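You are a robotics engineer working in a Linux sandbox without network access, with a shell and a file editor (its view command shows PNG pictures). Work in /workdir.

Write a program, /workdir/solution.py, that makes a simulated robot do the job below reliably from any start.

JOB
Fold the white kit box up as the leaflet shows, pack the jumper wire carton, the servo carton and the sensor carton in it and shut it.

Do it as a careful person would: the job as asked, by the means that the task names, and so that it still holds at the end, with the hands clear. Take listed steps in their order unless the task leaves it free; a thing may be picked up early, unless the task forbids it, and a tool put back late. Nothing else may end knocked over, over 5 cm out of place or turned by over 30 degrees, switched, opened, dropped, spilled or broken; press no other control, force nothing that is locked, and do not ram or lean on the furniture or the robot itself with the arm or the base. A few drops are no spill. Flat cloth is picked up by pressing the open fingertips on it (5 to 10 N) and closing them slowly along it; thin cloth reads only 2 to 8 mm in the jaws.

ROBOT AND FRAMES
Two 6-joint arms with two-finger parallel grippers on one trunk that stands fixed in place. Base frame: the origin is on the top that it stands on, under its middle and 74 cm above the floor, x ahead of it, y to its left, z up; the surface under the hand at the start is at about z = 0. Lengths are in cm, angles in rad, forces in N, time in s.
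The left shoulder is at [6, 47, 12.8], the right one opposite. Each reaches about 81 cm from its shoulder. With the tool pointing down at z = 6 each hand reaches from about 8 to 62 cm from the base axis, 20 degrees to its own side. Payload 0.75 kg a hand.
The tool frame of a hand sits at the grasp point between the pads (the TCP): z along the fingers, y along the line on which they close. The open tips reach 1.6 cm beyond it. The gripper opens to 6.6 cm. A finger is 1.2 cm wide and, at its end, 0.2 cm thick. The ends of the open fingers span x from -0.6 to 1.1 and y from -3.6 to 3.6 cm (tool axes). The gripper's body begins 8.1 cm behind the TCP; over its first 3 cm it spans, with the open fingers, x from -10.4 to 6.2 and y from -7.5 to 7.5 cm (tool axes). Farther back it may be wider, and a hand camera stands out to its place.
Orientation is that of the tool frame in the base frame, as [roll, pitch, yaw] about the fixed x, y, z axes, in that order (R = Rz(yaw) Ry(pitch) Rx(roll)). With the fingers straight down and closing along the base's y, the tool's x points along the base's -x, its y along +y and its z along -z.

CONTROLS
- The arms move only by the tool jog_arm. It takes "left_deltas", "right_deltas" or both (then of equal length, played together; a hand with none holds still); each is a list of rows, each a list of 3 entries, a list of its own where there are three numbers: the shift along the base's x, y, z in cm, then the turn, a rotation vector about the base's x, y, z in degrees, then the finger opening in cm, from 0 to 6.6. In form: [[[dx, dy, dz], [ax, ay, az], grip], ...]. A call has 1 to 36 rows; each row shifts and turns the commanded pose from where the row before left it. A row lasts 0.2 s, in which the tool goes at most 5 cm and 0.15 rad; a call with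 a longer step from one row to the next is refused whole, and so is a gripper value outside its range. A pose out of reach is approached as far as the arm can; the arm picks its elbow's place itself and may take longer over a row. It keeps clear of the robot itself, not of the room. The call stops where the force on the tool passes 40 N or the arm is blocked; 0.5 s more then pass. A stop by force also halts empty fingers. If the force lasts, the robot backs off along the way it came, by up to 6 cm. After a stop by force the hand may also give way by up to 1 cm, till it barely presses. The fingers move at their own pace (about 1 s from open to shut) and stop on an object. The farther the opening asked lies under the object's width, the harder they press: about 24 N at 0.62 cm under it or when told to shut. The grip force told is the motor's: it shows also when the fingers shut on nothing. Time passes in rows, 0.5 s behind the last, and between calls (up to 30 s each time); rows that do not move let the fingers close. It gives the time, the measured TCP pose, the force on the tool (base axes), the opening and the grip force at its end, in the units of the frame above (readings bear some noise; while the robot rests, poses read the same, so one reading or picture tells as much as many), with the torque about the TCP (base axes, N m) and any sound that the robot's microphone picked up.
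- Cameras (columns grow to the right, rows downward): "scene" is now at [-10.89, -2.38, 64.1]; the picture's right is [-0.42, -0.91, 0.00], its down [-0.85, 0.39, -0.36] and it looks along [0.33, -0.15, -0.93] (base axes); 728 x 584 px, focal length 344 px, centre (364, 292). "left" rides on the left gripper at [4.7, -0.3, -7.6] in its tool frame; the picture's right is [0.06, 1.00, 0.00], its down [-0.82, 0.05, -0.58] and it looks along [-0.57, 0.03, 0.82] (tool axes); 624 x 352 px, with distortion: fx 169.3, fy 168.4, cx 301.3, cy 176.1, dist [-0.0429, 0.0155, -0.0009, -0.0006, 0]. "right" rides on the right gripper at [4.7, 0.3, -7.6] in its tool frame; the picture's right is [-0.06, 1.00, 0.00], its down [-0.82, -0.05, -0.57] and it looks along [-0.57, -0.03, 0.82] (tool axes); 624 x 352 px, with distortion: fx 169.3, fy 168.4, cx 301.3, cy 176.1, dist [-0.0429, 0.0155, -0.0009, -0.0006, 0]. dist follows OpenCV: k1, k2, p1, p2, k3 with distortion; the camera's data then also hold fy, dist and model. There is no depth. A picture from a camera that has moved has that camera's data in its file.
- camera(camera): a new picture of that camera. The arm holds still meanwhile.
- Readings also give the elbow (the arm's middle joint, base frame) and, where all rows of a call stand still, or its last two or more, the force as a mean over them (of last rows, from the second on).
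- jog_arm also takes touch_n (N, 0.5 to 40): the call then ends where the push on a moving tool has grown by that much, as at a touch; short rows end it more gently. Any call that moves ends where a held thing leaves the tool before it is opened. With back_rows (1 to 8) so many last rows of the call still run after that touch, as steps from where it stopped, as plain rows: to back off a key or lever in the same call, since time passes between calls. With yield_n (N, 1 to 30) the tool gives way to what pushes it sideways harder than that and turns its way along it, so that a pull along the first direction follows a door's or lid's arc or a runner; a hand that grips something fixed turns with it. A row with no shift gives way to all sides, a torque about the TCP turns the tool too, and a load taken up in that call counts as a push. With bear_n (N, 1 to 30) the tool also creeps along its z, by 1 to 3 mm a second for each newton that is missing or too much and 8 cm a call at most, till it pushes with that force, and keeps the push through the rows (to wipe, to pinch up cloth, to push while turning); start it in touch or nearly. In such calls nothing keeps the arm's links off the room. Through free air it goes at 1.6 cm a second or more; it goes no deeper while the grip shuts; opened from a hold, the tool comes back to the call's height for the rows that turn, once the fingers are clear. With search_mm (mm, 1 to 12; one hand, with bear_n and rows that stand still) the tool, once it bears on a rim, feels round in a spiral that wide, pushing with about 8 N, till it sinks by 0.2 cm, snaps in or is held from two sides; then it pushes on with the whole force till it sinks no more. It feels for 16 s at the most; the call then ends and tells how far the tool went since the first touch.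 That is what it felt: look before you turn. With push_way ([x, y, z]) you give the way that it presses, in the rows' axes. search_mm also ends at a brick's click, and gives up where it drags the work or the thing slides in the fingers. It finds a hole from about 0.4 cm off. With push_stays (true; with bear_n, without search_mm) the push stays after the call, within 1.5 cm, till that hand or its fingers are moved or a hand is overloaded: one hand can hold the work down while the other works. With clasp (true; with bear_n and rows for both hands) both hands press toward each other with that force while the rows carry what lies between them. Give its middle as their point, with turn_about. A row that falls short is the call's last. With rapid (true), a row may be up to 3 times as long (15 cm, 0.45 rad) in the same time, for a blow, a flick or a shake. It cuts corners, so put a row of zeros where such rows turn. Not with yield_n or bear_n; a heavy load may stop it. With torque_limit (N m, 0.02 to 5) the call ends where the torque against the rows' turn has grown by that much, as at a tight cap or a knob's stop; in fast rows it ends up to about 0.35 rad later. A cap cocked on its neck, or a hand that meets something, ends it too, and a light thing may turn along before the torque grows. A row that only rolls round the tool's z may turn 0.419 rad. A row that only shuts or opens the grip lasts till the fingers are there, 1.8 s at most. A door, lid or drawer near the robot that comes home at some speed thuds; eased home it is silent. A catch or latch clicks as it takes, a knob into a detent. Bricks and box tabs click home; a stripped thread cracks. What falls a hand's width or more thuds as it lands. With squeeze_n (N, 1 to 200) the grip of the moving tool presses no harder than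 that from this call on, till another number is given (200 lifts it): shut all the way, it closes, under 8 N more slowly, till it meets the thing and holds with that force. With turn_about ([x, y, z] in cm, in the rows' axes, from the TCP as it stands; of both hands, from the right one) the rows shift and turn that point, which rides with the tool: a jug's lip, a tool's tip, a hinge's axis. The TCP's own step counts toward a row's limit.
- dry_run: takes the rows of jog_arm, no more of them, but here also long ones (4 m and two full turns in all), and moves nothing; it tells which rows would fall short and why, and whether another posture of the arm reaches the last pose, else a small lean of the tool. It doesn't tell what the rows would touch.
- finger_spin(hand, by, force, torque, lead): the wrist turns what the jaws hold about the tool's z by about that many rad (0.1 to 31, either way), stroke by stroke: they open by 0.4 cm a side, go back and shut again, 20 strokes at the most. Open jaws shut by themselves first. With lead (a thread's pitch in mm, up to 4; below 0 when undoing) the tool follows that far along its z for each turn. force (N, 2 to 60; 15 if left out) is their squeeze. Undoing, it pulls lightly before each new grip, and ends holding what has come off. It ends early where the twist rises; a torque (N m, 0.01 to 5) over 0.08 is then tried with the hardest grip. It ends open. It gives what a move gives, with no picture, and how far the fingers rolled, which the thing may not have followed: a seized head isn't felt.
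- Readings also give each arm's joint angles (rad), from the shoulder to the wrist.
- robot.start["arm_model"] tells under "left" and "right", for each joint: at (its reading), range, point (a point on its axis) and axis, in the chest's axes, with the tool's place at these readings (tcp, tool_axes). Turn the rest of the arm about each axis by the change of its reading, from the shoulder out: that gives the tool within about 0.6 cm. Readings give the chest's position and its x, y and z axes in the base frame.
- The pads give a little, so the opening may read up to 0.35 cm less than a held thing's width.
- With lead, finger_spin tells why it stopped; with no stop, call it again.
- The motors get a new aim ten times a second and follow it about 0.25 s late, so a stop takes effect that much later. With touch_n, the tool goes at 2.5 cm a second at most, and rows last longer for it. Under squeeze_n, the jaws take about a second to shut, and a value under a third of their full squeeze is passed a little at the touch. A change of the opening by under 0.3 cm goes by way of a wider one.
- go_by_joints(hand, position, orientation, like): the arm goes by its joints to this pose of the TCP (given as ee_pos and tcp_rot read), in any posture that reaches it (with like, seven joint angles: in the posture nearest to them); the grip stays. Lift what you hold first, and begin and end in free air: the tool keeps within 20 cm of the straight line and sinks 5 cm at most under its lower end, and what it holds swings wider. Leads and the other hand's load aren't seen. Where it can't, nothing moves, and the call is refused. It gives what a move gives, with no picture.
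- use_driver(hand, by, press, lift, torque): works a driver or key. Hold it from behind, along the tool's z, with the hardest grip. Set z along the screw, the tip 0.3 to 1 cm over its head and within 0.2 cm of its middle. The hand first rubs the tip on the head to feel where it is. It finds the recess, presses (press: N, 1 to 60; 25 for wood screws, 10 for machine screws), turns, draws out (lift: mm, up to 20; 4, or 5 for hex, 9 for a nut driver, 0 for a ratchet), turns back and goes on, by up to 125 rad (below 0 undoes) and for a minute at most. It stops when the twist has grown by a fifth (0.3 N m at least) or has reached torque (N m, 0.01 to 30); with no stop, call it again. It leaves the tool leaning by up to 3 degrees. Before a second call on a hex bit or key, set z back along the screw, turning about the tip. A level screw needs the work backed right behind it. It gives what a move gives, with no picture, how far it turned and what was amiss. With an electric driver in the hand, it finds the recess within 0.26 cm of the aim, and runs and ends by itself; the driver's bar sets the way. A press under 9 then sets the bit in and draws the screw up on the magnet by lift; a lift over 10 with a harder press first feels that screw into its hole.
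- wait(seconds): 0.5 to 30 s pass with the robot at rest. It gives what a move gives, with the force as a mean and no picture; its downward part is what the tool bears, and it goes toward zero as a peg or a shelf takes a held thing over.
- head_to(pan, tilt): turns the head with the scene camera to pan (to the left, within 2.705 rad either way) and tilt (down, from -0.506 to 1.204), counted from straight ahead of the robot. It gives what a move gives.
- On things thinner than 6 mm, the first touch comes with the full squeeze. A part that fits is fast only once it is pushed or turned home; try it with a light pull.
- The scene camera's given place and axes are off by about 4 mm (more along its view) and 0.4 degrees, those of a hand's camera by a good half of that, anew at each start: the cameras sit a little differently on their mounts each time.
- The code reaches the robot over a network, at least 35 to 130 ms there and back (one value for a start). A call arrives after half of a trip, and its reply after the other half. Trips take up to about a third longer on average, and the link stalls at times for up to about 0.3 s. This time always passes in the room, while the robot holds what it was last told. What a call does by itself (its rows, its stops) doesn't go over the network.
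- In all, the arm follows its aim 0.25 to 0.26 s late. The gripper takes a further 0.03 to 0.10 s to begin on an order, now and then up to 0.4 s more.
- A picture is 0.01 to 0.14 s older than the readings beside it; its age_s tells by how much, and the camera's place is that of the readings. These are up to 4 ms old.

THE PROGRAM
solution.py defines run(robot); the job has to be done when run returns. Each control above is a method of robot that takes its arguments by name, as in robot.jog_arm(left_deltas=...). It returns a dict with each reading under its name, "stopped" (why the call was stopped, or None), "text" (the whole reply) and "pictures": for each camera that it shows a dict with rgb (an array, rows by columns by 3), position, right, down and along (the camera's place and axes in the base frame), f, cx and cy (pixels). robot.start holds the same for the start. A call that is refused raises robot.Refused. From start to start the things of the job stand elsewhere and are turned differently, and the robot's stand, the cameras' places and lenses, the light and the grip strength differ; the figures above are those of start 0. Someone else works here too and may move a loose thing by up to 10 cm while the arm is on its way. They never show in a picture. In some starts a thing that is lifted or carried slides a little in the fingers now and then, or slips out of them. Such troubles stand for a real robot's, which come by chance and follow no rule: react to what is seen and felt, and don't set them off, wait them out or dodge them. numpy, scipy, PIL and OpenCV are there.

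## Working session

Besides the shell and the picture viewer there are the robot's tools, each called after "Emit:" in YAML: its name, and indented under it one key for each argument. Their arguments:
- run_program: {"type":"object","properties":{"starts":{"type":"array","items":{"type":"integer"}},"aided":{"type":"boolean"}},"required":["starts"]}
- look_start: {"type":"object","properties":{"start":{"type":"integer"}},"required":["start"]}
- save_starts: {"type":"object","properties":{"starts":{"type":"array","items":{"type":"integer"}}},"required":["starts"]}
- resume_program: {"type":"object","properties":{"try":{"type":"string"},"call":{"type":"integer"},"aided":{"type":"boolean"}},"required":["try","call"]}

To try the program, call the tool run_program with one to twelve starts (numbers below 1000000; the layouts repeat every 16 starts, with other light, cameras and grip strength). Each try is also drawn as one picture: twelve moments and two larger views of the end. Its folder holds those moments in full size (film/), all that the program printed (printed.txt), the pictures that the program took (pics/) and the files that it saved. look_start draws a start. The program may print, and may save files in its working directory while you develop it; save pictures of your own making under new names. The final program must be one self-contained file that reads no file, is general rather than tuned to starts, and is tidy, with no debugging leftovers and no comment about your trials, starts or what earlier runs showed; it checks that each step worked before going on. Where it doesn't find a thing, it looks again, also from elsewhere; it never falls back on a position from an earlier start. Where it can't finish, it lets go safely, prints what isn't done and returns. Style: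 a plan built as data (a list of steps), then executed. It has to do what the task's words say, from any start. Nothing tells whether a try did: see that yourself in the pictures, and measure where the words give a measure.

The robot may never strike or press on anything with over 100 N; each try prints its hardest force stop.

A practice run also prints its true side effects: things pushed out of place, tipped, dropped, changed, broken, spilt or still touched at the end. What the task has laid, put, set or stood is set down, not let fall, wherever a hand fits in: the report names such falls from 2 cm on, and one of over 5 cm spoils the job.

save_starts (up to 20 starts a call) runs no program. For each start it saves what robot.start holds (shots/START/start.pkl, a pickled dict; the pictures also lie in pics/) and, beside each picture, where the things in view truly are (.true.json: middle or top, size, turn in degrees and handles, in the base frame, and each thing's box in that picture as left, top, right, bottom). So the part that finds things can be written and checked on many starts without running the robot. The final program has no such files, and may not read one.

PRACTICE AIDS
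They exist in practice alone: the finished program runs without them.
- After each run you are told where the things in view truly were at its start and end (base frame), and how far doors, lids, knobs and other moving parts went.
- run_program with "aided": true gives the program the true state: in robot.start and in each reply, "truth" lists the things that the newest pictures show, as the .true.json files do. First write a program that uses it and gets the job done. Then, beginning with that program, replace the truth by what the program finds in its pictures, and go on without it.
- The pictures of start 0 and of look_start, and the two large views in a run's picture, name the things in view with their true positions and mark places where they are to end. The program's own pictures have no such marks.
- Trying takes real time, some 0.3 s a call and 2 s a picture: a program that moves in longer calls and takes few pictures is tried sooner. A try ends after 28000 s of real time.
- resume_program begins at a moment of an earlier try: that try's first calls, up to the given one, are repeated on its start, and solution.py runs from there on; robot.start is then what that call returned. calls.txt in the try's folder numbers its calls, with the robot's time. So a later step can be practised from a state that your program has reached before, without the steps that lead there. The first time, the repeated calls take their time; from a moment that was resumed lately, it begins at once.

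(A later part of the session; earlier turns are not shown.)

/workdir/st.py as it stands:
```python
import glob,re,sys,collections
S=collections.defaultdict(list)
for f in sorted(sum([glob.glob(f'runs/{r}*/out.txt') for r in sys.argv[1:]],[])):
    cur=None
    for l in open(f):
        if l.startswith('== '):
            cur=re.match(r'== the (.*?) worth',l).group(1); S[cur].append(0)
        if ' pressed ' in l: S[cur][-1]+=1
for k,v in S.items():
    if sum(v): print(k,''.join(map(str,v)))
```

Emit:
run_program:
  starts: [64,65,67,69,71,72,73,75,76,77,78,79]
  aided: true

```text
start 64: the program ran to its end; ended at 1229 s after 467 calls; force stops 0; side effects: none; picture: runs/077_start64/film.png
truly, at the start (base frame, cm): white kit box middle [19.4, 6.6, 0.2], turned 23.0 degrees; jumper wire carton middle [11.9, -18.2, 0.9], turned -110.0 degrees; white kit box inside top [19.3, 6.7, 0.3], turned 23.0 degrees; servo carton middle [0.5, -18.0, 1.0], turned -83.0 degrees; sensor carton middle [7.7, -30.9, 1.0], turned -67.0 degrees; box leaflet middle [44.9, 23.8, 13.3], turned -84.0 degrees; label printer power button middle [48.1, -40.2, 8.3], slid to -0.0 (shut 0.0, open 0.2); white kit box right lid wing middle [20.3, 31.3, 0.2], turned to 0.0 degrees (shut 90.0, open 0.0); tape dispenser middle [62.5, 60.0, 3.6], turned -87.0 degrees; white kit box right back ear middle [25.6, 21.5, 0.2], turned to 0.0 degrees (shut 90.0, open 0.0); label printer middle [56.9, -37.0, 6.5], turned -92.0 degrees; white kit box lid flap middle [6.5, 36.1, 0.2], turned to 0.0 degrees (shut 90.0, open 0.0); white kit box lid middle [10.6, 26.7, 0.2], turned to 0.0 degrees (shut 90.0, open 0.0); white kit box right side middle [30.1, 11.3, 0.2], turned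 to 0.0 degrees (shut 90.0, open 0.0); white kit box back wall middle [14.9, 16.9, 0.2], turned to -0.0 degrees (shut 90.0, open 0.0)
truly, at the end (base frame, cm): white kit box middle [23.7, -6.8, 0.2], turned 0.0 degrees; white kit box inside top [23.7, -6.7, 0.3], turned 0.0 degrees; label printer power button middle [48.1, -40.2, 8.3], slid to -0.0 (shut 0.0, open 0.2); box leaflet middle [44.9, 23.8, 13.3], turned -84.0 degrees; white kit box wall top middle [23.8, -15.2, 5.2], turned to 94.8 degrees (shut 90.0, open 0.0); white kit box front wall middle [23.8, -15.5, 2.7], turned to 89.5 degrees (shut 90.0, open 0.0); white kit box inner wall middle [23.8, -14.8, 2.7], turned to 84.3 degrees (shut 90.0, open 0.0); white kit box lid flap middle [23.8, -14.4, 2.5], turned to 85.3 degrees (shut 90.0, open 0.0); label printer middle [56.9, -37.0, 6.5], turned -92.0 degrees; white kit box lid middle [23.7, -6.1, 4.9], turned to 94.4 degrees (shut 90.0, open 0.0); white kit box left side middle [14.6, -6.9, 2.7], turned to 90.2 degrees (shut 90.0, open 0.0); white kit box left lid wing middle [15.4, -6.4, 3.0], turned to 100.5 degrees (shut 90.0, open 0.0)
truly, parts that move: label printer power button slides from 0 (shut) to 2 (open) mm: -0 at the start, -0 to -0 on the way, -0 at the end; white kit box right lid wing turns from 90 (shut) to 0 (open) degrees: 0 at the start, 0 to 164.1 on the way, 98.2 at the end; white kit box right back ear turns from 90 (shut) to 0 (open) degrees: 0 at the start, -75.7 to 151.2 on the way, 89.6 at the end; white kit box lid flap turns from 90 (shut) to 0 (open) degrees: 0 at the start, 0 to 122.8 on the way, 85.3 at the end; white kit box lid turns from 90 (shut) to 0 (open) degrees: 0 at the start, -0.6 to 94.5 on the way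, 94.4 at the end; white kit box right side turns from 90 (shut) to 0 (open) degrees: 0 at the start, 0 to 160 on the way, 90.2 at the end; white kit box back wall turns from 90 (shut) to 0 (open) degrees: -0 at the start, -1.2 to 90.5 on the way, 87.7 at the end; white kit box left lid wing turns from 90 (shut) to 0 (open) degrees: 0 at the start, 0 to 167.8 on the way, 100.5 at the end

start 65: the program ran to its end; ended at 1203 s after 467 calls; force stops 0; side effects: none; picture: runs/077_start65/film.png
truly, at the start (base frame, cm): white kit box middle [12.0, -20.1, 0.2], turned -157.0 degrees; jumper wire carton middle [14.5, 23.1, 0.9], turned -7.0 degrees; white kit box inside top [12.1, -20.2, 0.3], turned -157.0 degrees; servo carton middle [21.1, 3.2, 1.0], turned -105.0 degrees; sensor carton middle [13.0, 10.6, 1.0], turned 10.0 degrees; white kit box left back ear middle [27.1, -25.9, 0.2], turned to 0.0 degrees (shut 90.0, open 0.0); white kit box left lid wing middle [30.4, -36.5, 0.2], turned to 0.0 degrees (shut 90.0, open 0.0); white kit box left side middle [22.8, -15.6, 0.2], turned to 0.0 degrees (shut 90.0, open 0.0); white kit box left front ear middle [18.5, -5.2, 0.2], turned to -0.0 degrees (shut 90.0, open 0.0); white kit box back wall middle [16.3, -30.4, 0.2], turned to -0.0 degrees (shut 90.0, open 0.0); white kit box lid middle [20.4, -40.3, 0.2], turned to 0.0 degrees (shut 90.0, open 0.0); white kit box lid flap middle [24.3, -49.8, 0.2], turned to 0.0 degrees (shut 90.0, open 0.0); white kit box wall top middle [6.6, -7.0, 0.2], turned to -0.0 degrees (shut 90.0, open 0.0); white kit box front wall middle [7.7, -9.7, 0.2], turned to -0.0 degrees (shut 90.0, open 0.0); white kit box inner wall middle [5.5, -4.4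, 0.2], turned to -0.0 degrees (shut 90.0, open 0.0); white kit box right back ear middle [5.5, -34.9, 0.2], turned to 0.0 degrees (shut 90.0, open 0.0)
truly, at the end (base frame, cm): white kit box middle [21.5, 7.7, 0.2], turned -177.0 degrees; white kit box inside top [21.5, 7.5, 0.3], turned -177.0 degrees; white kit box wall top middle [21.0, 16.0, 5.2], turned to 94.8 degrees (shut 90.0, open 0.0); white kit box front wall middle [21.0, 16.4, 2.7], turned to 89.5 degrees (shut 90.0, open 0.0); white kit box inner wall middle [21.0, 15.7, 2.7], turned to 84.4 degrees (shut 90.0, open 0.0); white kit box lid flap middle [21.0, 15.2, 2.5], turned to 85.3 degrees (shut 90.0, open 0.0); white kit box lid middle [21.5, 7.0, 4.9], turned to 94.4 degrees (shut 90.0, open 0.0); white kit box left side middle [30.6, 8.2, 2.7], turned to 90.1 degrees (shut 90.0, open 0.0)
truly, parts that move: white kit box left back ear turns from 90 (shut) to 0 (open) degrees: 0 at the start, -73.6 to 151.1 on the way, 89.5 at the end; white kit box left lid wing turns from 90 (shut) to 0 (open) degrees: 0 at the start, 0 to 167.8 on the way, 100.4 at the end; white kit box left side turns from 90 (shut) to 0 (open) degrees: 0 at the start, 0 to 159.3 on the way, 90.1 at the end; white kit box left front ear turns from 90 (shut) to 0 (open) degrees: -0 at the start, -73.6 to 149 on the way, 89.6 at the end; white kit box back wall turns from 90 (shut) to 0 (open) degrees: -0 at the start, -0.9 to 90.5 on the way, 87.7 at the end; white kit box lid turns from 90 (shut) to 0 (open) degrees: 0 at the start, -0.6 to 94.6 on the way, 94.4 at the end; white kit box lid flap turns from 90 (shut) to 0 (open) degrees: 0 at the start, 0 to 121.1 on the way, 85.3 at the end; white kit box wall top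 turns from 90 (shut) to 0 (open) degrees: -0 at the start, -0 to 97.9 on the way, 94.8 at the end

start 67: the program ran to its end; ended at 1214 s after 457 calls; force stops 0; side effects: none; picture: runs/077_start67/film.png
truly, at the start (base frame, cm): white kit box middle [2.7, 16.0, 0.2], turned -1.0 degrees; jumper wire carton middle [12.3, -14.5, 0.9], turned 128.0 degrees; white kit box inside top [2.8, 16.1, 0.3], turned -1.0 degrees; servo carton middle [1.5, -11.5, 1.0], turned 18.0 degrees; sensor carton middle [26.1, 2.4, 1.0], turned -97.0 degrees; label printer power button middle [43.1, -35.2, 8.3], slid to -0.0 (shut 0.0, open 0.2); label printer middle [51.9, -32.0, 6.5], turned -92.0 degrees; white kit box right back ear middle [14.6, 27.0, 0.2], turned to 0.0 degrees (shut 90.0, open 0.0); box leaflet middle [44.7, 7.4, 13.3], turned -84.0 degrees; white kit box right lid wing middle [13.6, 38.1, 0.2], turned to 0.0 degrees (shut 90.0, open 0.0); white kit box right side middle [14.5, 15.9, 0.2], turned to 0.0 degrees (shut 90.0, open 0.0); eighth socket switch middle [63.6, 48.5, 33.7], turned to 7.0 degrees (shut -7.0, open 7.0); seventh socket switch middle [63.6, 51.5, 33.7], turned to -7.0 degrees (shut -7.0, open 7.0); white kit box back wall middle [2.9, 27.2, 0.2], turned to -0.0 degrees (shut 90.0, open 0.0); white kit box lid middle [3.0, 37.9, 0.2], turned to 0.0 degrees (shut 90.0, open 0.0); white kit box right front ear middle [14.3, 4.6, 0.2], turned to -0.0 degrees (shut 90.0, open 0.0)
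truly, at the end (base frame, cm): white kit box inside top [21.5, -11.5, 0.3], turned 1.0 degrees; label printer power button middle [43.1, -35.2, 8.3], slid to -0.0 (shut 0.0, open 0.2); white kit box wall top middle [21.6, -20.0, 5.2], turned to 91.5 degrees (shut 90.0, open 0.0); white kit box front wall middle [21.7, -20.3, 2.7], turned to 89.4 degrees (shut 90.0, open 0.0); white kit box inner wall middle [21.6, -19.6, 2.7], turned to 87.7 degrees (shut 90.0, open 0.0); white kit box lid flap middle [21.6, -19.2, 2.5], turned to 85.2 degrees (shut 90.0, open 0.0); label printer middle [51.9, -32.0, 6.5], turned -92.0 degrees; white kit box lid middle [21.4, -10.9, 4.9], turned to 94.6 degrees (shut 90.0, open 0.0); white kit box left side middle [12.3, -11.9, 2.7], turned to 90.1 degrees (shut 90.0, open 0.0); white kit box left lid wing middle [13.1, -11.4, 3.0], turned to 98.9 degrees (shut 90.0, open 0.0); white kit box right side middle [30.6, -11.4, 2.7], turned to 90.1 degrees (shut 90.0, open 0.0); white kit box right lid wing middle [29.8, -11.0, 3.0], turned to 99.3 degrees (shut 90.0, open 0.0)
truly, parts that move: label printer power button slides from 0 (shut) to 2 (open) mm: -0 at the start, -0 to -0 on the way, -0 at the end; white kit box right back ear turns from 90 (shut) to 0 (open) degrees: 0 at the start, -63.3 to 150.8 on the way, 89.5 at the end; white kit box right lid wing turns from 90 (shut) to 0 (open) degrees: 0 at the start, 0 to 165.7 on the way, 99.3 at the end; white kit box right side turns from 90 (shut) to 0 (open) degrees: 0 at the start, 0 to 156.1 on the way, 90.1 at the end; eighth socket switch turns from -7 (shut) to 7 (open) degrees: 7 at the start, 7 to 7 on the way, 7 at the end; seventh socket switch turns from -7 (shut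) to 7 (open) degrees: -7 at the start, -7 to -7 on the way, -7 at the end; white kit box back wall turns from 90 (shut) to 0 (open) degrees: -0 at the start, -0.3 to 90.5 on the way, 87.7 at the end; white kit box lid turns from 90 (shut) to 0 (open) degrees: 0 at the start, -0.8 to 94.6 on the way, 94.6 at the end

start 69: the program ran to its end; ended at 1177 s after 471 calls; force stops 0; side effects: none; picture: runs/077_start69/film.png
truly, at the start (base frame, cm): white kit box middle [16.8, -18.5, 0.2], turned 156.0 degrees; jumper wire carton middle [9.8, 24.4, 0.9], turned -130.0 degrees; white kit box inside top [16.7, -18.7, 0.3], turned 156.0 degrees; servo carton middle [24.3, 13.1, 1.0], turned 72.0 degrees; sensor carton middle [0.3, 14.8, 1.0], turned 107.0 degrees; white kit box left front ear middle [32.0, -12.9, 0.2], turned to -0.0 degrees (shut 90.0, open 0.0); white kit box left side middle [27.5, -23.2, 0.2], turned to 0.0 degrees (shut 90.0, open 0.0); white kit box front wall middle [21.3, -8.2, 0.2], turned to -0.0 degrees (shut 90.0, open 0.0); white kit box wall top middle [22.4, -5.6, 0.2], turned to -0.0 degrees (shut 90.0, open 0.0); white kit box inner wall middle [23.6, -3.0, 0.2], turned to -0.0 degrees (shut 90.0, open 0.0); white kit box left back ear middle [23.1, -33.5, 0.2], turned to 0.0 degrees (shut 90.0, open 0.0); white kit box back wall middle [12.3, -28.8, 0.2], turned to -0.0 degrees (shut 90.0, open 0.0); white kit box right front ear middle [10.6, -3.5, 0.2], turned to -0.0 degrees (shut 90.0, open 0.0); white kit box right side middle [6.1, -13.9, 0.2], turned to 0.0 degrees (shut 90.0, open 0.0); white kit box left lid wing middle [17.7, -43.2, 0.2], turned to 0.0 degrees (shut 90.0, open 0.0); white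 kit box right back ear middle [1.6, -24.1, 0.2], turned to 0.0 degrees (shut 90.0, open 0.0)
truly, at the end (base frame, cm): white kit box middle [19.8, 8.6, 0.2], turned -178.0 degrees; white kit box wall top middle [19.5, 17.0, 5.2], turned to 94.8 degrees (shut 90.0, open 0.0); white kit box front wall middle [19.5, 17.3, 2.7], turned to 89.5 degrees (shut 90.0, open 0.0); white kit box inner wall middle [19.5, 16.6, 2.7], turned to 84.4 degrees (shut 90.0, open 0.0); white kit box lid flap middle [19.5, 16.2, 2.5], turned to 85.4 degrees (shut 90.0, open 0.0); white kit box lid middle [19.9, 8.0, 4.9], turned to 94.4 degrees (shut 90.0, open 0.0); white kit box left side middle [29.0, 9.0, 2.7], turned to 90.0 degrees (shut 90.0, open 0.0); white kit box right side middle [10.7, 8.3, 2.7], turned to 89.9 degrees (shut 90.0, open 0.0); white kit box right lid wing middle [11.5, 7.9, 3.0], turned to 99.3 degrees (shut 90.0, open 0.0)
truly, parts that move: white kit box left front ear turns from 90 (shut) to 0 (open) degrees: -0 at the start, -72.4 to 149.4 on the way, 89.6 at the end; white kit box left side turns from 90 (shut) to 0 (open) degrees: 0 at the start, 0 to 159 on the way, 90 at the end; white kit box front wall turns from 90 (shut) to 0 (open) degrees: -0 at the start, -0.1 to 90.5 on the way, 89.5 at the end; white kit box wall top turns from 90 (shut) to 0 (open) degrees: -0 at the start, -0 to 96.9 on the way, 94.8 at the end; white kit box inner wall turns from 90 (shut) to 0 (open) degrees: -0 at the start, -0 to 109.8 on the way, 84.4 at the end; white kit box left back ear turns from 90 (shut) to 0 (open) degrees: 0 at the start, -72.4 to 152 on the way, 89.8 at the end; white kit box back wall turns from 90 (shut) to 0 (open) degrees: -0 at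 the start, -2 to 90.5 on the way, 87.7 at the end; white kit box right front ear turns from 90 (shut) to 0 (open) degrees: -0 at the start, -62.2 to 149.9 on the way, 89.6 at the end

start 71: the program ran to its end; ended at 1085 s after 417 calls; force stops 0; side effects: none; picture: runs/077_start71/film.png
truly, at the start (base frame, cm): white kit box middle [17.9, 11.6, 0.2], turned 4.0 degrees; jumper wire carton middle [17.7, -15.2, 0.9], turned -75.0 degrees; white kit box inside top [17.9, 11.8, 0.3], turned 4.0 degrees; servo carton middle [28.2, -17.9, 1.0], turned 138.0 degrees; sensor carton middle [1.0, -11.7, 1.0], turned 171.0 degrees; box leaflet middle [52.1, 13.6, 13.3], turned -103.0 degrees; white kit box right side middle [29.6, 12.4, 0.2], turned to 0.0 degrees (shut 90.0, open 0.0); white kit box right front ear middle [30.4, 1.2, 0.2], turned to -0.0 degrees (shut 90.0, open 0.0); label printer power button middle [48.1, -40.2, 8.3], slid to -0.0 (shut 0.0, open 0.2); white kit box right back ear middle [28.9, 23.5, 0.2], turned to 0.0 degrees (shut 90.0, open 0.0); label printer middle [56.9, -37.0, 6.5], turned -92.0 degrees; white kit box front wall middle [18.7, 0.4, 0.2], turned to -0.0 degrees (shut 90.0, open 0.0); white kit box wall top middle [18.9, -2.5, 0.2], turned to -0.0 degrees (shut 90.0, open 0.0); white kit box inner wall middle [19.1, -5.3, 0.2], turned to -0.0 degrees (shut 90.0, open 0.0); white kit box back wall middle [17.2, 22.8, 0.2], turned to -0.0 degrees (shut 90.0, open 0.0); white kit box right lid wing middle [27.1, 34.5, 0.2], turned to 0.0 degrees (shut 90.0, open 0.0)
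truly, at the end (base frame, cm): white kit box middle [22.2, -5.4, 0.2], turned -2.0 degrees; white kit box inside top [22.2, -5.3, 0.3], turned -2.0 degrees; label printer power button middle [48.1, -40.2, 8.3], slid to -0.0 (shut 0.0, open 0.2); white kit box wall top middle [21.9, -13.8, 5.2], turned to 94.9 degrees (shut 90.0, open 0.0); white kit box front wall middle [21.9, -14.1, 2.7], turned to 89.5 degrees (shut 90.0, open 0.0); white kit box inner wall middle [21.9, -13.4, 2.7], turned to 84.3 degrees (shut 90.0, open 0.0); white kit box lid flap middle [21.9, -12.9, 2.8], turned to 86.2 degrees (shut 90.0, open 0.0); label printer middle [56.9, -37.0, 6.5], turned -92.0 degrees; white kit box lid middle [22.3, -4.7, 5.1], turned to 93.6 degrees (shut 90.0, open 0.0)
truly, parts that move: white kit box right side turns from 90 (shut) to 0 (open) degrees: 0 at the start, 0 to 160.5 on the way, 90 at the end; white kit box right front ear turns from 90 (shut) to 0 (open) degrees: -0 at the start, -77.1 to 150.3 on the way, 89.6 at the end; label printer power button slides from 0 (shut) to 2 (open) mm: -0 at the start, -0 to -0 on the way, -0 at the end; white kit box right back ear turns from 90 (shut) to 0 (open) degrees: 0 at the start, -77.1 to 151.8 on the way, 89.5 at the end; white kit box front wall turns from 90 (shut) to 0 (open) degrees: -0 at the start, -0.1 to 90.5 on the way, 89.5 at the end; white kit box wall top turns from 90 (shut) to 0 (open) degrees: -0 at the start, -0 to 97.1 on the way, 94.9 at the end; white kit box inner wall turns from 90 (shut) to 0 (open) degrees: -0 at the start, -1.2 to 109.7 on the way, 84.3 at the end; white kit box back wall turns from 90 (shut) to 0 (open) degrees: -0 at the start, -2 to 90.5 on the way, 87.7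 at the end

start 72: the program ran to its end; ended at 1180 s after 461 calls; force stops 0; side effects: none; picture: runs/077_start72/film.png
truly, at the start (base frame, cm): white kit box middle [16.2, 4.1, 0.2], turned 2.0 degrees; jumper wire carton middle [15.5, -23.6, 0.9], turned 105.0 degrees; white kit box inside top [16.2, 4.2, 0.3], turned 2.0 degrees; servo carton middle [3.6, -19.5, 1.0], turned -101.0 degrees; sensor carton middle [27.7, -23.2, 1.0], turned 96.0 degrees; box leaflet middle [44.0, 20.5, 13.3], turned -102.0 degrees; label printer power button middle [48.1, -40.2, 8.3], slid to -0.0 (shut 0.0, open 0.2); white kit box right lid wing middle [25.9, 26.8, 0.2], turned to 0.0 degrees (shut 90.0, open 0.0); tape dispenser middle [62.5, 60.0, 3.6], turned -87.0 degrees; white kit box lid flap middle [14.8, 36.2, 0.2], turned to 0.0 degrees (shut 90.0, open 0.0); label printer middle [56.9, -37.0, 6.5], turned -92.0 degrees; white kit box lid middle [15.2, 26.0, 0.2], turned to -0.0 degrees (shut 90.0, open 0.0); white kit box right back ear middle [27.4, 15.7, 0.2], turned to 0.0 degrees (shut 90.0, open 0.0); white kit box inner wall middle [16.9, -12.9, 0.2], turned to 0.0 degrees (shut 90.0, open 0.0); white kit box wall top middle [16.8, -10.0, 0.2], turned to 0.0 degrees (shut 90.0, open 0.0); white kit box back wall middle [15.7, 15.3, 0.2], turned to 0.0 degrees (shut 90.0, open 0.0)
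truly, at the end (base frame, cm): white kit box inside top [21.1, -16.2, 0.3], turned 7.0 degrees; white kit box wall top middle [22.2, -24.7, 5.2], turned to 94.8 degrees (shut 90.0, open 0.0); white kit box front wall middle [22.2, -25.0, 2.7], turned to 89.5 degrees (shut 90.0, open 0.0); white kit box inner wall middle [22.1, -24.3, 2.7], turned to 84.4 degrees (shut 90.0, open 0.0); white kit box lid flap middle [22.1, -23.9, 2.8], turned to 86.1 degrees (shut 90.0, open 0.0); label printer power button middle [48.1, -40.2, 8.3], slid to -0.0 (shut 0.0, open 0.2); white kit box lid middle [21.1, -15.7, 5.1], turned to 93.7 degrees (shut 90.0, open 0.0); white kit box left lid wing middle [12.8, -17.0, 3.1], turned to 101.0 degrees (shut 90.0, open 0.0); white kit box left side middle [12.1, -17.5, 2.7], turned to 90.0 degrees (shut 90.0, open 0.0); box leaflet middle [44.0, 20.5, 13.3], turned -102.0 degrees; white kit box right lid wing middle [29.4, -14.9, 3.1], turned to 100.5 degrees (shut 90.0, open 0.0); white kit box right side middle [30.2, -15.3, 2.7], turned to 90.1 degrees (shut 90.0, open 0.0); label printer middle [56.9, -37.0, 6.5], turned -92.0 degrees; white kit box back wall middle [20.1, -7.7, 2.7], turned to 87.7 degrees (shut 90.0, open 0.0)
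truly, parts that move: label printer power button slides from 0 (shut) to 2 (open) mm: -0 at the start, -0 to -0 on the way, -0 at the end; white kit box right lid wing turns from 90 (shut) to 0 (open) degrees: 0 at the start, 0 to 167.7 on the way, 100.5 at the end; white kit box lid flap turns from 90 (shut) to 0 (open) degrees: 0 at the start, 0 to 125.5 on the way, 86.1 at the end; white kit box lid turns from 90 (shut) to 0 (open) degrees: -0 at the start, -0.2 to 93.7 on the way, 93.7 at the end; white kit box right back ear turns from 90 (shut) to 0 (open) degrees: 0 at the start, -72.8 to 151.3 on the way, 89.6 at the end; white kit box inner wall turns from 90 (shut) to 0 (open) degrees: 0 at the start, 0 to 110.4 on the way, 84.4 at the end; white kit box wall top turns from 90 (shut) to 0 (open) degrees: 0 at the start, 0 to 97.2 on the way, 94.8 at the end; white kit box back wall turns from 90 (shut) to 0 (open) degrees: 0 at the start, -0.5 to 90.5 on the way, 87.7 at the end

start 73: the program ran to its end; ended at 1255 s after 501 calls; force stops 2, the hardest at 40 N; side effects: none; picture: runs/077_start73/film.png
truly, at the start (base frame, cm): white kit box middle [5.8, 18.9, 0.2], turned 21.0 degrees; jumper wire carton middle [5.4, -13.5, 0.9], turned -39.0 degrees; white kit box inside top [5.8, 19.0, 0.3], turned 21.0 degrees; servo carton middle [9.8, -23.6, 1.0], turned 174.0 degrees; sensor carton middle [31.8, -8.1, 1.0], turned -96.0 degrees; box leaflet middle [36.7, 23.8, 13.3], turned -94.0 degrees; label printer power button middle [43.1, -35.2, 8.3], slid to -0.0 (shut 0.0, open 0.2); label printer middle [51.9, -32.0, 6.5], turned -92.0 degrees; white kit box right front ear middle [20.8, 12.5, 0.2], turned to -0.0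 degrees (shut 90.0, open 0.0); white kit box inner wall middle [11.9, 3.0, 0.2], turned to -0.0 degrees (shut 90.0, open 0.0); white kit box wall top middle [10.9, 5.7, 0.2], turned to -0.0 degrees (shut 90.0, open 0.0); white kit box right side middle [16.8, 23.0, 0.2], turned to 0.0 degrees (shut 90.0, open 0.0); white kit box front wall middle [9.8, 8.4, 0.2], turned to -0.0 degrees (shut 90.0, open 0.0); white kit box right back ear middle [12.8, 33.5, 0.2], turned to 0.0 degrees (shut 90.0, open 0.0); white kit box left front ear middle [-1.1, 4.2, 0.2], turned to -0.0 degrees (shut 90.0, open 0.0); white kit box back wall middle [1.8, 29.4, 0.2], turned to -0.0 degrees (shut 90.0, open 0.0)
truly, at the end (base frame, cm): white kit box middle [14.4, 4.5, 0.2], turned 11.0 degrees; jumper wire carton middle [11.1, 4.6, 1.2], turned -79.0 degrees; white kit box inside top [14.4, 4.7, 0.3], turned 11.0 degrees; servo carton middle [17.0, 9.0, 1.3], turned -79.0 degrees; sensor carton middle [21.3, -36.2, 1.0], turned -6.0 degrees; label printer power button middle [43.1, -35.2, 8.3], slid to -0.0 (shut 0.0, open 0.2); white kit box lid flap middle [8.4, 36.1, 0.2], turned to 0.4 degrees (shut 90.0, open 0.0); white kit box right lid wing middle [20.7, 28.4, 0.2], turned to 0.3 degrees (shut 90.0, open 0.0); label printer middle [51.9, -32.0, 6.5], turned -92.0 degrees; box leaflet middle [40.2, 22.9, 13.3], turned -94.0 degrees; white kit box lid middle [10.3, 26.0, 0.2], turned to -0.0 degrees (shut 90.0, open 0.0); white kit box wall top middle [16.0, -3.7, 5.3], turned to 80.2 degrees (shut 90.0, open 0.0); white kit box front wall middle [16.0, -4.0, 2.7], turned to 89.5 degrees (shut 90.0, open 0.0); white kit box inner wall middle [15.9, -3.3, 2.9], turned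 to 98.9 degrees (shut 90.0, open 0.0); white kit box right back ear middle [19.0, 13.9, 2.7], turned to 89.1 degrees (shut 90.0, open 0.0); white kit box left lid wing middle [-0.2, 24.4, 0.2], turned to 0.2 degrees (shut 90.0, open 0.0)
truly, parts that move: label printer power button slides from 0 (shut) to 2 (open) mm: -0 at the start, -0 to -0 on the way, -0 at the end; white kit box right front ear turns from 90 (shut) to 0 (open) degrees: -0 at the start, -64.3 to 149.7 on the way, 89.6 at the end; white kit box inner wall turns from 90 (shut) to 0 (open) degrees: -0 at the start, -1.1 to 109.8 on the way, 98.9 at the end; white kit box wall top turns from 90 (shut) to 0 (open) degrees: -0 at the start, -0.1 to 97.4 on the way, 80.2 at the end; white kit box right side turns from 90 (shut) to 0 (open) degrees: 0 at the start, 0 to 156.4 on the way, 90.5 at the end; white kit box front wall turns from 90 (shut) to 0 (open) degrees: -0 at the start, -0.1 to 90.5 on the way, 89.5 at the end; white kit box right back ear turns from 90 (shut) to 0 (open) degrees: 0 at the start, -64.2 to 151.3 on the way, 89.1 at the end; white kit box left front ear turns from 90 (shut) to 0 (open) degrees: -0 at the start, -140 to 149.7 on the way, 89.6 at the end

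start 75: the program ran to its end; ended at 1313 s after 499 calls; force stops 1, the hardest at 44 N; side effects: none; picture: runs/077_start75/film.png
truly, at the start (base frame, cm): white kit box middle [21.5, -9.0, 0.2], turned 169.0 degrees; jumper wire carton middle [17.0, 19.0, 0.9], turned 63.0 degrees; white kit box inside top [21.5, -9.2, 0.3], turned 169.0 degrees; servo carton middle [33.4, 22.4, 1.0], turned -151.0 degrees; sensor carton middle [0.1, 13.8, 1.0], turned 147.0 degrees; white kit box left side middle [33.0, -11.2, 0.2], turned to 0.0 degrees (shut 90.0, open 0.0); white kit box left front ear middle [35.1, -0.2, 0.2], turned to -0.0 degrees (shut 90.0, open 0.0); white kit box front wall middle [23.6, 2.0, 0.2], turned to -0.0 degrees (shut 90.0, open 0.0); white kit box wall top middle [24.2, 4.8, 0.2], turned to -0.0 degrees (shut 90.0, open 0.0); white kit box inner wall middle [24.7, 7.6, 0.2], turned to -0.0 degrees (shut 90.0, open 0.0); white kit box left back ear middle [30.9, -22.2, 0.2], turned to 0.0 degrees (shut 90.0, open 0.0); white kit box back wall middle [19.4, -20.0, 0.2], turned to -0.0 degrees (shut 90.0, open 0.0); white kit box right side middle [10.0, -6.8, 0.2], turned to 0.0 degrees (shut 90.0, open 0.0); white kit box right front ear middle [12.2, 4.3, 0.2], turned to -0.0 degrees (shut 90.0, open 0.0); white kit box right back ear middle [7.9, -17.8, 0.2], turned to 0.0 degrees (shut 90.0, open 0.0); white kit box lid middle [17.4, -30.5, 0.2], turned to 0.0 degrees (shut 90.0, open 0.0)
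truly, at the end (base frame, cm): white kit box middle [21.3, 8.6, 0.2], turned 180.0 degrees; white kit box wall top middle [21.3, 17.0, 5.2], turned to 94.4 degrees (shut 90.0, open 0.0); white kit box front wall middle [21.3, 17.3, 2.7], turned to 89.5 degrees (shut 90.0, open 0.0); white kit box inner wall middle [21.3, 16.6, 2.7], turned to 84.8 degrees (shut 90.0, open 0.0); white kit box lid flap middle [21.3, 16.1, 2.8], turned to 86.3 degrees (shut 90.0, open 0.0); label printer power button middle [-13.0, 35.2, 8.3], slid to -0.0 (shut 0.0, open 0.2); white kit box lid middle [21.3, 7.9, 5.1], turned to 93.5 degrees (shut 90.0, open 0.0); white kit box left side middle [30.4, 8.6, 2.7], turned to 90.0 degrees (shut 90.0, open 0.0); white kit box right lid wing middle [12.9, 8.2, 3.1], turned to 100.0 degrees (shut 90.0, open 0.0); white kit box right side middle [12.1, 8.6, 2.7], turned to 90.0 degrees (shut 90.0, open 0.0)
truly, parts that move: white kit box left side turns from 90 (shut) to 0 (open) degrees: 0 at the start, 0 to 160.7 on the way, 90 at the end; white kit box left front ear turns from 90 (shut) to 0 (open) degrees: -0 at the start, -77.8 to 150.3 on the way, 89.9 at the end; white kit box front wall turns from 90 (shut) to 0 (open) degrees: -0 at the start, -0.1 to 90.5 on the way, 89.5 at the end; white kit box wall top turns from 90 (shut) to 0 (open) degrees: -0 at the start, -0 to 97.6 on the way, 94.4 at the end; white kit box inner wall turns from 90 (shut) to 0 (open) degrees: -0 at the start, -0 to 110.4 on the way, 84.8 at the end; white kit box left back ear turns from 90 (shut) to 0 (open) degrees: 0 at the start, -77.8 to 151.6 on the way, 89.6 at the end; white kit box back wall turns from 90 (shut) to 0 (open) degrees: -0 at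 the start, -0.8 to 90.5 on the way, 87.7 at the end; white kit box right side turns from 90 (shut) to 0 (open) degrees: 0 at the start, 0 to 160.1 on the way, 90 at the end

start 76: the program ran to its end; ended at 1085 s after 419 calls; force stops 0; side effects: none; picture: runs/077_start76/film.png
truly, at the start (base frame, cm): white kit box middle [23.5, -13.5, 0.2], turned 177.0 degrees; jumper wire carton middle [20.2, 21.8, 0.9], turned 170.0 degrees; white kit box inside top [23.5, -13.6, 0.3], turned 177.0 degrees; servo carton middle [29.6, 11.6, 1.0], turned 106.0 degrees; sensor carton middle [-0.1, 14.7, 1.0], turned 62.0 degrees; white kit box left side middle [35.2, -14.0, 0.2], turned to 0.0 degrees (shut 90.0, open 0.0); white kit box left front ear middle [35.8, -2.8, 0.2], turned to -0.0 degrees (shut 90.0, open 0.0); white kit box front wall middle [24.1, -2.3, 0.2], turned to -0.0 degrees (shut 90.0, open 0.0); white kit box wall top middle [24.2, 0.6, 0.2], turned to -0.0 degrees (shut 90.0, open 0.0); white kit box left back ear middle [34.7, -25.2, 0.2], turned to 0.0 degrees (shut 90.0, open 0.0); white kit box inner wall middle [24.3, 3.5, 0.2], turned to -0.0 degrees (shut 90.0, open 0.0); white kit box back wall middle [23.0, -24.7, 0.2], turned to -0.0 degrees (shut 90.0, open 0.0); white kit box right side middle [11.8, -12.9, 0.2], turned to 0.0 degrees (shut 90.0, open 0.0); white kit box right front ear middle [12.4, -1.7, 0.2], turned to -0.0 degrees (shut 90.0, open 0.0); white kit box left lid wing middle [33.2, -36.2, 0.2], turned to 0.0 degrees (shut 90.0, open 0.0); white kit box right back ear middle [11.3, -24.1, 0.2], turned to 0.0 degrees (shut 90.0, open 0.0)
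truly, at the end (base frame, cm): white kit box middle [21.6, 8.3, 0.2], turned -178.0 degrees; white kit box wall top middle [21.3, 16.6, 5.2], turned to 94.9 degrees (shut 90.0, open 0.0); white kit box front wall middle [21.3, 17.0, 2.7], turned to 89.5 degrees (shut 90.0, open 0.0); white kit box inner wall middle [21.3, 16.2, 2.7], turned to 84.3 degrees (shut 90.0, open 0.0); white kit box lid flap middle [21.3, 15.8, 2.6], turned to 85.6 degrees (shut 90.0, open 0.0); white kit box lid middle [21.6, 7.6, 5.0], turned to 94.1 degrees (shut 90.0, open 0.0); white kit box left side middle [30.7, 8.6, 2.7], turned to 90.2 degrees (shut 90.0, open 0.0); label printer power button middle [-18.0, 40.2, 8.3], slid to -0.0 (shut 0.0, open 0.2); white kit box right side middle [12.5, 7.9, 2.7], turned to 90.2 degrees (shut 90.0, open 0.0); white kit box right lid wing middle [13.3, 7.5, 3.0], turned to 99.8 degrees (shut 90.0, open 0.0)
truly, parts that move: white kit box left side turns from 90 (shut) to 0 (open) degrees: 0 at the start, 0 to 160 on the way, 90.2 at the end; white kit box left front ear turns from 90 (shut) to 0 (open) degrees: -0 at the start, -75.8 to 149.9 on the way, 89.6 at the end; white kit box front wall turns from 90 (shut) to 0 (open) degrees: -0 at the start, -0.1 to 90.5 on the way, 89.5 at the end; white kit box wall top turns from 90 (shut) to 0 (open) degrees: -0 at the start, -0 to 98 on the way, 94.9 at the end; white kit box left back ear turns from 90 (shut) to 0 (open) degrees: 0 at the start, -75.8 to 151.1 on the way, 89.8 at the end; white kit box inner wall turns from 90 (shut) to 0 (open) degrees: -0 at the start, -0.9 to 110.8 on the way, 84.3 at the end; white kit box back wall turns from 90 (shut) to 0 (open) degrees: -0 at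 the start, -1.8 to 90.5 on the way, 87.7 at the end; white kit box right side turns from 90 (shut) to 0 (open) degrees: 0 at the start, 0 to 159.1 on the way, 90.2 at the end

start 77: the program ran to its end; ended at 1161 s after 445 calls; force stops 0; side effects: none; picture: runs/077_start77/film.png
truly, at the start (base frame, cm): white kit box middle [18.2, 14.5, 0.2], turned -1.0 degrees; jumper wire carton middle [11.3, -16.4, 0.9], turned -61.0 degrees; white kit box inside top [18.2, 14.6, 0.3], turned -1.0 degrees; servo carton middle [1.3, -18.0, 1.0], turned -139.0 degrees; sensor carton middle [31.7, -15.8, 1.0], turned 161.0 degrees; box leaflet middle [48.7, 17.9, 13.3], turned -70.0 degrees; white kit box right side middle [29.9, 14.3, 0.2], turned to 0.0 degrees (shut 90.0, open 0.0); white kit box right front ear middle [29.8, 3.1, 0.2], turned to -0.0 degrees (shut 90.0, open 0.0); white kit box right back ear middle [30.1, 25.5, 0.2], turned to 0.0 degrees (shut 90.0, open 0.0); white kit box front wall middle [18.1, 3.2, 0.2], turned to -0.0 degrees (shut 90.0, open 0.0); white kit box wall top middle [18.0, 0.3, 0.2], turned to -0.0 degrees (shut 90.0, open 0.0); white kit box inner wall middle [18.0, -2.5, 0.2], turned to -0.0 degrees (shut 90.0, open 0.0); white kit box back wall middle [18.4, 25.7, 0.2], turned to -0.0 degrees (shut 90.0, open 0.0); white kit box right lid wing middle [29.2, 36.6, 0.2], turned to 0.0 degrees (shut 90.0, open 0.0); white kit box left side middle [6.5, 14.6, 0.2], turned to 0.0 degrees (shut 90.0, open 0.0); white kit box left front ear middle [6.4, 3.4, 0.2], turned to -0.0 degrees (shut 90.0, open 0.0)
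truly, at the end (base frame, cm): white kit box middle [20.8, -7.2, 0.2], turned -4.0 degrees; white kit box inside top [20.8, -7.0, 0.3], turned -4.0 degrees; label printer power button middle [48.1, -40.2, 8.3], slid to -0.0 (shut 0.0, open 0.2); white kit box wall top middle [20.3, -15.5, 5.2], turned to 94.9 degrees (shut 90.0, open 0.0); white kit box front wall middle [20.3, -15.9, 2.7], turned to 89.5 degrees (shut 90.0, open 0.0); white kit box inner wall middle [20.3, -15.2, 2.7], turned to 84.3 degrees (shut 90.0, open 0.0); white kit box lid flap middle [20.4, -14.7, 2.5], turned to 85.3 degrees (shut 90.0, open 0.0); label printer middle [56.9, -37.0, 6.5], turned -92.0 degrees; box leaflet middle [48.7, 17.9, 13.3], turned -70.0 degrees; white kit box lid middle [20.9, -6.5, 5.0], turned to 94.4 degrees (shut 90.0, open 0.0); white kit box right side middle [29.9, -7.8, 2.7], turned to 90.1 degrees (shut 90.0, open 0.0); white kit box right lid wing middle [29.2, -7.3, 3.0], turned to 99.9 degrees (shut 90.0, open 0.0)
truly, parts that move: white kit box right side turns from 90 (shut) to 0 (open) degrees: 0 at the start, 0 to 160.2 on the way, 90.1 at the end; white kit box right front ear turns from 90 (shut) to 0 (open) degrees: -0 at the start, -76.3 to 149.7 on the way, 89.6 at the end; white kit box right back ear turns from 90 (shut) to 0 (open) degrees: 0 at the start, -76.3 to 151.4 on the way, 89.5 at the end; white kit box front wall turns from 90 (shut) to 0 (open) degrees: -0 at the start, -1.8 to 90.5 on the way, 89.5 at the end; white kit box wall top turns from 90 (shut) to 0 (open) degrees: -0 at the start, -0.2 to 98.4 on the way, 94.9 at the end; white kit box inner wall turns from 90 (shut) to 0 (open) degrees: -0 at the start, -1.1 to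 110.6 on the way, 84.3 at the end; white kit box back wall turns from 90 (shut) to 0 (open) degrees: -0 at the start, -0.6 to 90.5 on the way, 87.7 at the end; white kit box right lid wing turns from 90 (shut) to 0 (open) degrees: 0 at the start, 0 to 166.9 on the way, 99.9 at the end

start 78: the program ran to its end; ended at 1167 s after 464 calls; force stops 0; side effects: none; picture: runs/077_start78/film.png
truly, at the start (base frame, cm): white kit box middle [7.4, -15.7, 0.2], turned -179.0 degrees; jumper wire carton middle [8.3, 24.8, 0.9], turned -42.0 degrees; white kit box inside top [7.4, -15.9, 0.3], turned -179.0 degrees; servo carton middle [19.3, 14.7, 1.0], turned 166.0 degrees; sensor carton middle [0.9, 11.0, 1.0], turned -106.0 degrees; white kit box left side middle [19.1, -15.5, 0.2], turned to 0.0 degrees (shut 90.0, open 0.0); white kit box left front ear middle [18.9, -4.3, 0.2], turned to -0.0 degrees (shut 90.0, open 0.0); white kit box left back ear middle [19.3, -26.7, 0.2], turned to 0.0 degrees (shut 90.0, open 0.0); white kit box front wall middle [7.2, -4.5, 0.2], turned to -0.0 degrees (shut 90.0, open 0.0); white kit box wall top middle [7.1, -1.6, 0.2], turned to -0.0 degrees (shut 90.0, open 0.0); white kit box inner wall middle [7.1, 1.2, 0.2], turned to -0.0 degrees (shut 90.0, open 0.0); white kit box back wall middle [7.6, -26.9, 0.2], turned to -0.0 degrees (shut 90.0, open 0.0); white kit box left lid wing middle [18.5, -37.8, 0.2], turned to 0.0 degrees (shut 90.0, open 0.0); white kit box lid middle [7.8, -37.6, 0.2], turned to 0.0 degrees (shut 90.0, open 0.0)
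truly, at the end (base frame, cm): white kit box middle [19.7, 6.8, 0.2], turned -176.0 degrees; white kit box inside top [19.7, 6.6, 0.3], turned -176.0 degrees; white kit box wall top middle [19.1, 15.1, 5.2], turned to 94.8 degrees (shut 90.0, open 0.0); white kit box front wall middle [19.0, 15.4, 2.7], turned to 89.5 degrees (shut 90.0, open 0.0); white kit box inner wall middle [19.1, 14.7, 2.7], turned to 84.3 degrees (shut 90.0, open 0.0); white kit box lid flap middle [19.1, 14.3, 2.8], turned to 86.1 degrees (shut 90.0, open 0.0); white kit box lid middle [19.8, 6.1, 5.1], turned to 93.6 degrees (shut 90.0, open 0.0); white kit box left side middle [28.8, 7.5, 2.7], turned to 90.0 degrees (shut 90.0, open 0.0)
truly, parts that move: white kit box left side turns from 90 (shut) to 0 (open) degrees: 0 at the start, 0 to 159.3 on the way, 90 at the end; white kit box left front ear turns from 90 (shut) to 0 (open) degrees: -0 at the start, -73.5 to 149.6 on the way, 89.6 at the end; white kit box left back ear turns from 90 (shut) to 0 (open) degrees: 0 at the start, -73.5 to 151.8 on the way, 89.5 at the end; white kit box front wall turns from 90 (shut) to 0 (open) degrees: -0 at the start, -0.1 to 90.5 on the way, 89.5 at the end; white kit box wall top turns from 90 (shut) to 0 (open) degrees: -0 at the start, -0 to 96.9 on the way, 94.8 at the end; white kit box inner wall turns from 90 (shut) to 0 (open) degrees: -0 at the start, -1.1 to 111.2 on the way, 84.3 at the end; white kit box back wall turns from 90 (shut) to 0 (open) degrees: -0 at the start, -1.7 to 90.5 on the way, 87.7 at the end; white kit box left lid wing turns from 90 (shut) to 0 (open) degrees: 0 at the start, 0 to 169 on the way, 101.2 at the end

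start 79: the program ran to its end; ended at 1553 s after 614 calls; force stops 5, the hardest at 49 N; side effects: none; picture: runs/077_start79/film.png
truly, at the start (base frame, cm): white kit box middle [1.4, 18.8, 0.2], turned -9.0 degrees; jumper wire carton middle [16.9, -19.2, 0.9], turned 63.0 degrees; white kit box inside top [1.5, 18.9, 0.3], turned -9.0 degrees; servo carton middle [3.8, -12.8, 1.0], turned -64.0 degrees; sensor carton middle [18.1, -0.1, 1.0], turned -112.0 degrees; box leaflet middle [39.2, 32.3, 13.3], turned -104.0 degrees; label printer power button middle [43.1, -35.2, 8.3], slid to -0.0 (shut 0.0, open 0.2); white kit box right side middle [13.0, 16.9, 0.2], turned to 0.0 degrees (shut 90.0, open 0.0); label printer middle [51.9, -32.0, 6.5], turned -92.0 degrees; white kit box right back ear middle [14.7, 28.0, 0.2], turned to 0.0 degrees (shut 90.0, open 0.0); white kit box right front ear middle [11.2, 5.8, 0.2], turned to -0.0 degrees (shut 90.0, open 0.0); white kit box right lid wing middle [15.4, 39.1, 0.2], turned to 0.0 degrees (shut 90.0, open 0.0); white kit box back wall middle [3.2, 29.9, 0.2], turned to -0.0 degrees (shut 90.0, open 0.0); white kit box front wall middle [-0.3, 7.7, 0.2], turned to -0.0 degrees (shut 90.0, open 0.0); white kit box inner wall middle [-1.2, 2.0, 0.2], turned to -0.0 degrees (shut 90.0, open 0.0); white kit box wall top middle [-0.8, 4.8, 0.2], turned to -0.0 degrees (shut 90.0, open 0.0)
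truly, at the end (base frame, cm): white kit box inside top [22.8, -14.6, 0.3], turned 22.0 degrees; box leaflet middle [39.2, 32.3, 13.3], turned -104.0 degrees; label printer power button middle [43.1, -35.2, 8.3], slid to -0.0 (shut 0.0, open 0.2); white kit box wall top middle [26.0, -22.4, 5.2], turned to 94.8 degrees (shut 90.0, open 0.0); white kit box front wall middle [26.2, -22.8, 2.7], turned to 89.5 degrees (shut 90.0, open 0.0); white kit box inner wall middle [25.9, -22.1, 2.7], turned to 84.3 degrees (shut 90.0, open 0.0); white kit box lid flap middle [25.7, -21.7, 2.5], turned to 85.1 degrees (shut 90.0, open 0.0); white kit box left side middle [14.4, -18.2, 2.7], turned to 90.0 degrees (shut 90.0, open 0.0); white kit box left lid wing middle [14.9, -17.5, 3.0], turned to 99.9 degrees (shut 90.0, open 0.0); white kit box lid middle [22.6, -14.1, 4.9], turned to 94.6 degrees (shut 90.0, open 0.0); label printer middle [51.9, -32.0, 6.5], turned -92.0 degrees; white kit box right lid wing middle [30.3, -11.2, 3.0], turned to 103.0 degrees (shut 90.0, open 0.0); white kit box right side middle [31.3, -11.2, 2.7], turned to 90.1 degrees (shut 90.0, open 0.0); white kit box back wall middle [19.5, -6.6, 2.7], turned to 87.7 degrees (shut 90.0, open 0.0)
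truly, parts that move: label printer power button slides from 0 (shut) to 2 (open) mm: -0 at the start, -0 to -0 on the way, -0 at the end; white kit box right side turns from 90 (shut) to 0 (open) degrees: 0 at the start, 0 to 160.3 on the way, 90.1 at the end; white kit box right back ear turns from 90 (shut) to 0 (open) degrees: 0 at the start, -76.6 to 149.4 on the way, 89.5 at the end; white kit box right front ear turns from 90 (shut) to 0 (open) degrees: -0 at the start, -76.6 to 151.3 on the way, 89.6 at the end; white kit box right lid wing turns from 90 (shut) to 0 (open) degrees: 0 at the start, 0 to 172 on the way, 103 at the end; white kit box back wall turns from 90 (shut) to 0 (open) degrees: -0 at the start, -2.6 to 90.5 on the way, 87.7 at the end; white kit box front wall turns from 90 (shut) to 0 (open) degrees: -0 at the start, -0.4 to 90.5 on the way, 89.5 at the end; white kit box inner wall turns from 90 (shut) to 0 (open) degrees: -0 at the start, -0 to 109.9 on the way, 84.3 at the end
```

```bash
cd /workdir; cat fake2.txt | cut -c1-200; grep -E '^(Trouble|Giving|Not done|[A-Za-z]*Error)' runs/077*/out.txt | sed 's/runs.077_start//; s/(the readings are from after the stop)//; s/; the commanded.*//' | cut -c1-170; python3 st.py 077 | tail -20
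```

```text
-- 9: 14 moves 2 asides 894s cpu 153s The box is folded, packed and shut.
-- 8: 12 moves 2 asides 830s cpu 116s The box is folded, packed and shut.
-- 15: 13 moves 3 asides 920s cpu 137s Trouble with the far side: reach ['attempt2209', 'make_room1583', 'carry_box29', 'carry_box1601'].
The box is folded, packed and shut.
-- 3: 12 moves 1 asides 821s cpu 95s The box is folded, packed and shut.
-- 6: 6 moves 0 asides 735s cpu 71s The box is folded, packed and shut.
-- 7: 4 moves 1 asides 696s cpu 66s The box is folded, packed and shut.
-- 9: 11 moves 2 asides 842s cpu 87s The box is folded, packed and shut.
-- 8: 12 moves 1 asides 829s cpu 75s The box is folded, packed and shut.
-- 15: 9 moves 3 asides 828s cpu 109s The box is folded, packed and shut.
-- 3: 12 moves 1 asides 821s cpu 96s The box is folded, packed and shut.
-- 6: 6 moves 0 asides 732s cpu 75s The box is folded, packed and shut.
-- 7: 8 moves 0 asides 727s cpu 76s The box is folded, packed and shut.
-- 9: 12 moves 2 asides 841s cpu 109s The box is folded, packed and shut.
-- 8: 9 moves 3 asides 837s cpu 81s The box is folded, packed and shut.
-- 15: 14 moves 3 asides 938s cpu 146s Trouble with the far side: reach ['attempt2209', 'make_room1583', 'carry_box29', 'carry_box1601'].
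The box is folded, packed and shut.
-- 3: 10 moves 1 asides 799s cpu 107s The box is folded, packed and shut.
-- 6: 7 moves 0 asides 745s cpu 83s The box is folded, packed and shut.
-- 7: 5 moves 1 asides 707s cpu 77s The box is folded, packed and shut.
-- 0: 6 moves 1 asides 743s cpu 68s The box is folded, packed and shut.
-- 1: 10 moves 2 asides 786s cpu 82s The box is folded, packed and shut.
-- 2: 10 moves 1 asides 799s cpu 76s The box is folded, packed and shut.
-- 3: 12 moves 1 asides 819s cpu 86s The box is folded, packed and shut.
-- 4: 11 moves 1 asides 801s cpu 104s The box is folded, packed and shut.
-- 5: 10 moves 0 asides 753s cpu 87s The box is folded, packed and shut.
-- 6: 7 moves 0 asides 747s cpu 87s The box is folded, packed and shut.
-- 7: 7 moves 0 asides 719s cpu 82s The box is folded, packed and shut.
-- 8: 11 moves 2 asides 840s cpu 96s The box is folded, packed and shut.
-- 9: 11 moves 3 asides 850s cpu 133s The box is folded, packed and shut.
-- 10: 9 moves 1 asides 764s cpu 89s The box is folded, packed and shut.
-- 11: 4 moves 1 asides 708s cpu 74s The box is folded, packed and shut.
-- 12: 8 moves 0 asides 731s cpu 81s The box is folded, packed and shut.
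-- 13: 9 moves 0 asides 755s cpu 85s The box is folded, packed and shut.
-- 14: 10 moves 0 asides 758s cpu 81s The box is folded, packed and shut.
-- 15: 12 moves 3 asides 874s cpu 98s The box is folded, packed and shut.
73/out.txt:Trouble with the far front ear: the jumper wire carton isn't where it was.
73/out.txt:Trouble with the far front ear: a move was stopped (stopped in row 3 (right hand): the force on the tool passed its limit at 40 N 
73/out.txt:Trouble with the far front ear: a move was stopped (stopped in row 8 (left hand): the force on the tool passed its limit at 40 N 
73/out.txt:Trouble with the near front ear: the fingers have missed the card.
73/out.txt:Trouble with the near front ear: the fingers have missed the card.
73/out.txt:Trouble with the sensor carton: the sensor carton isn't where it was.
73/out.txt:Trouble with the sensor carton: the sensor carton isn't where it was.
73/out.txt:RuntimeError: enough
75/out.txt:Trouble with the flap: a move was stopped (stopped in row 14 (right hand): the force on the tool passed its limit at 44 N 
77/out.txt:Trouble with the servo carton: the servo carton isn't where it was.
79/out.txt:Trouble with the far side: a move was stopped (stopped in row 2 (left hand): the force on the tool passed its limit at 49 N 
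79/out.txt:Trouble with the far side: a move was stopped (stopped in row 5 (left hand): the force on the tool passed its limit at 40 N 
79/out.txt:Trouble with the far side: a move was stopped (stopped in row 3 (left hand): the force on the tool passed its limit at 40 N 
79/out.txt:Trouble with the far side: a move was stopped (stopped in row 5 (left hand): the force on the tool passed its limit at 40 N 
79/out.txt:Trouble with the far side: a move was stopped (stopped in row 3 (left hand): the force on the tool passed its limit at 40 N 
far side 111111221121
near side 21142112002121
front wall 111111111111
near wing 12221212121
far wing 11111111111
flap 211111111211
```

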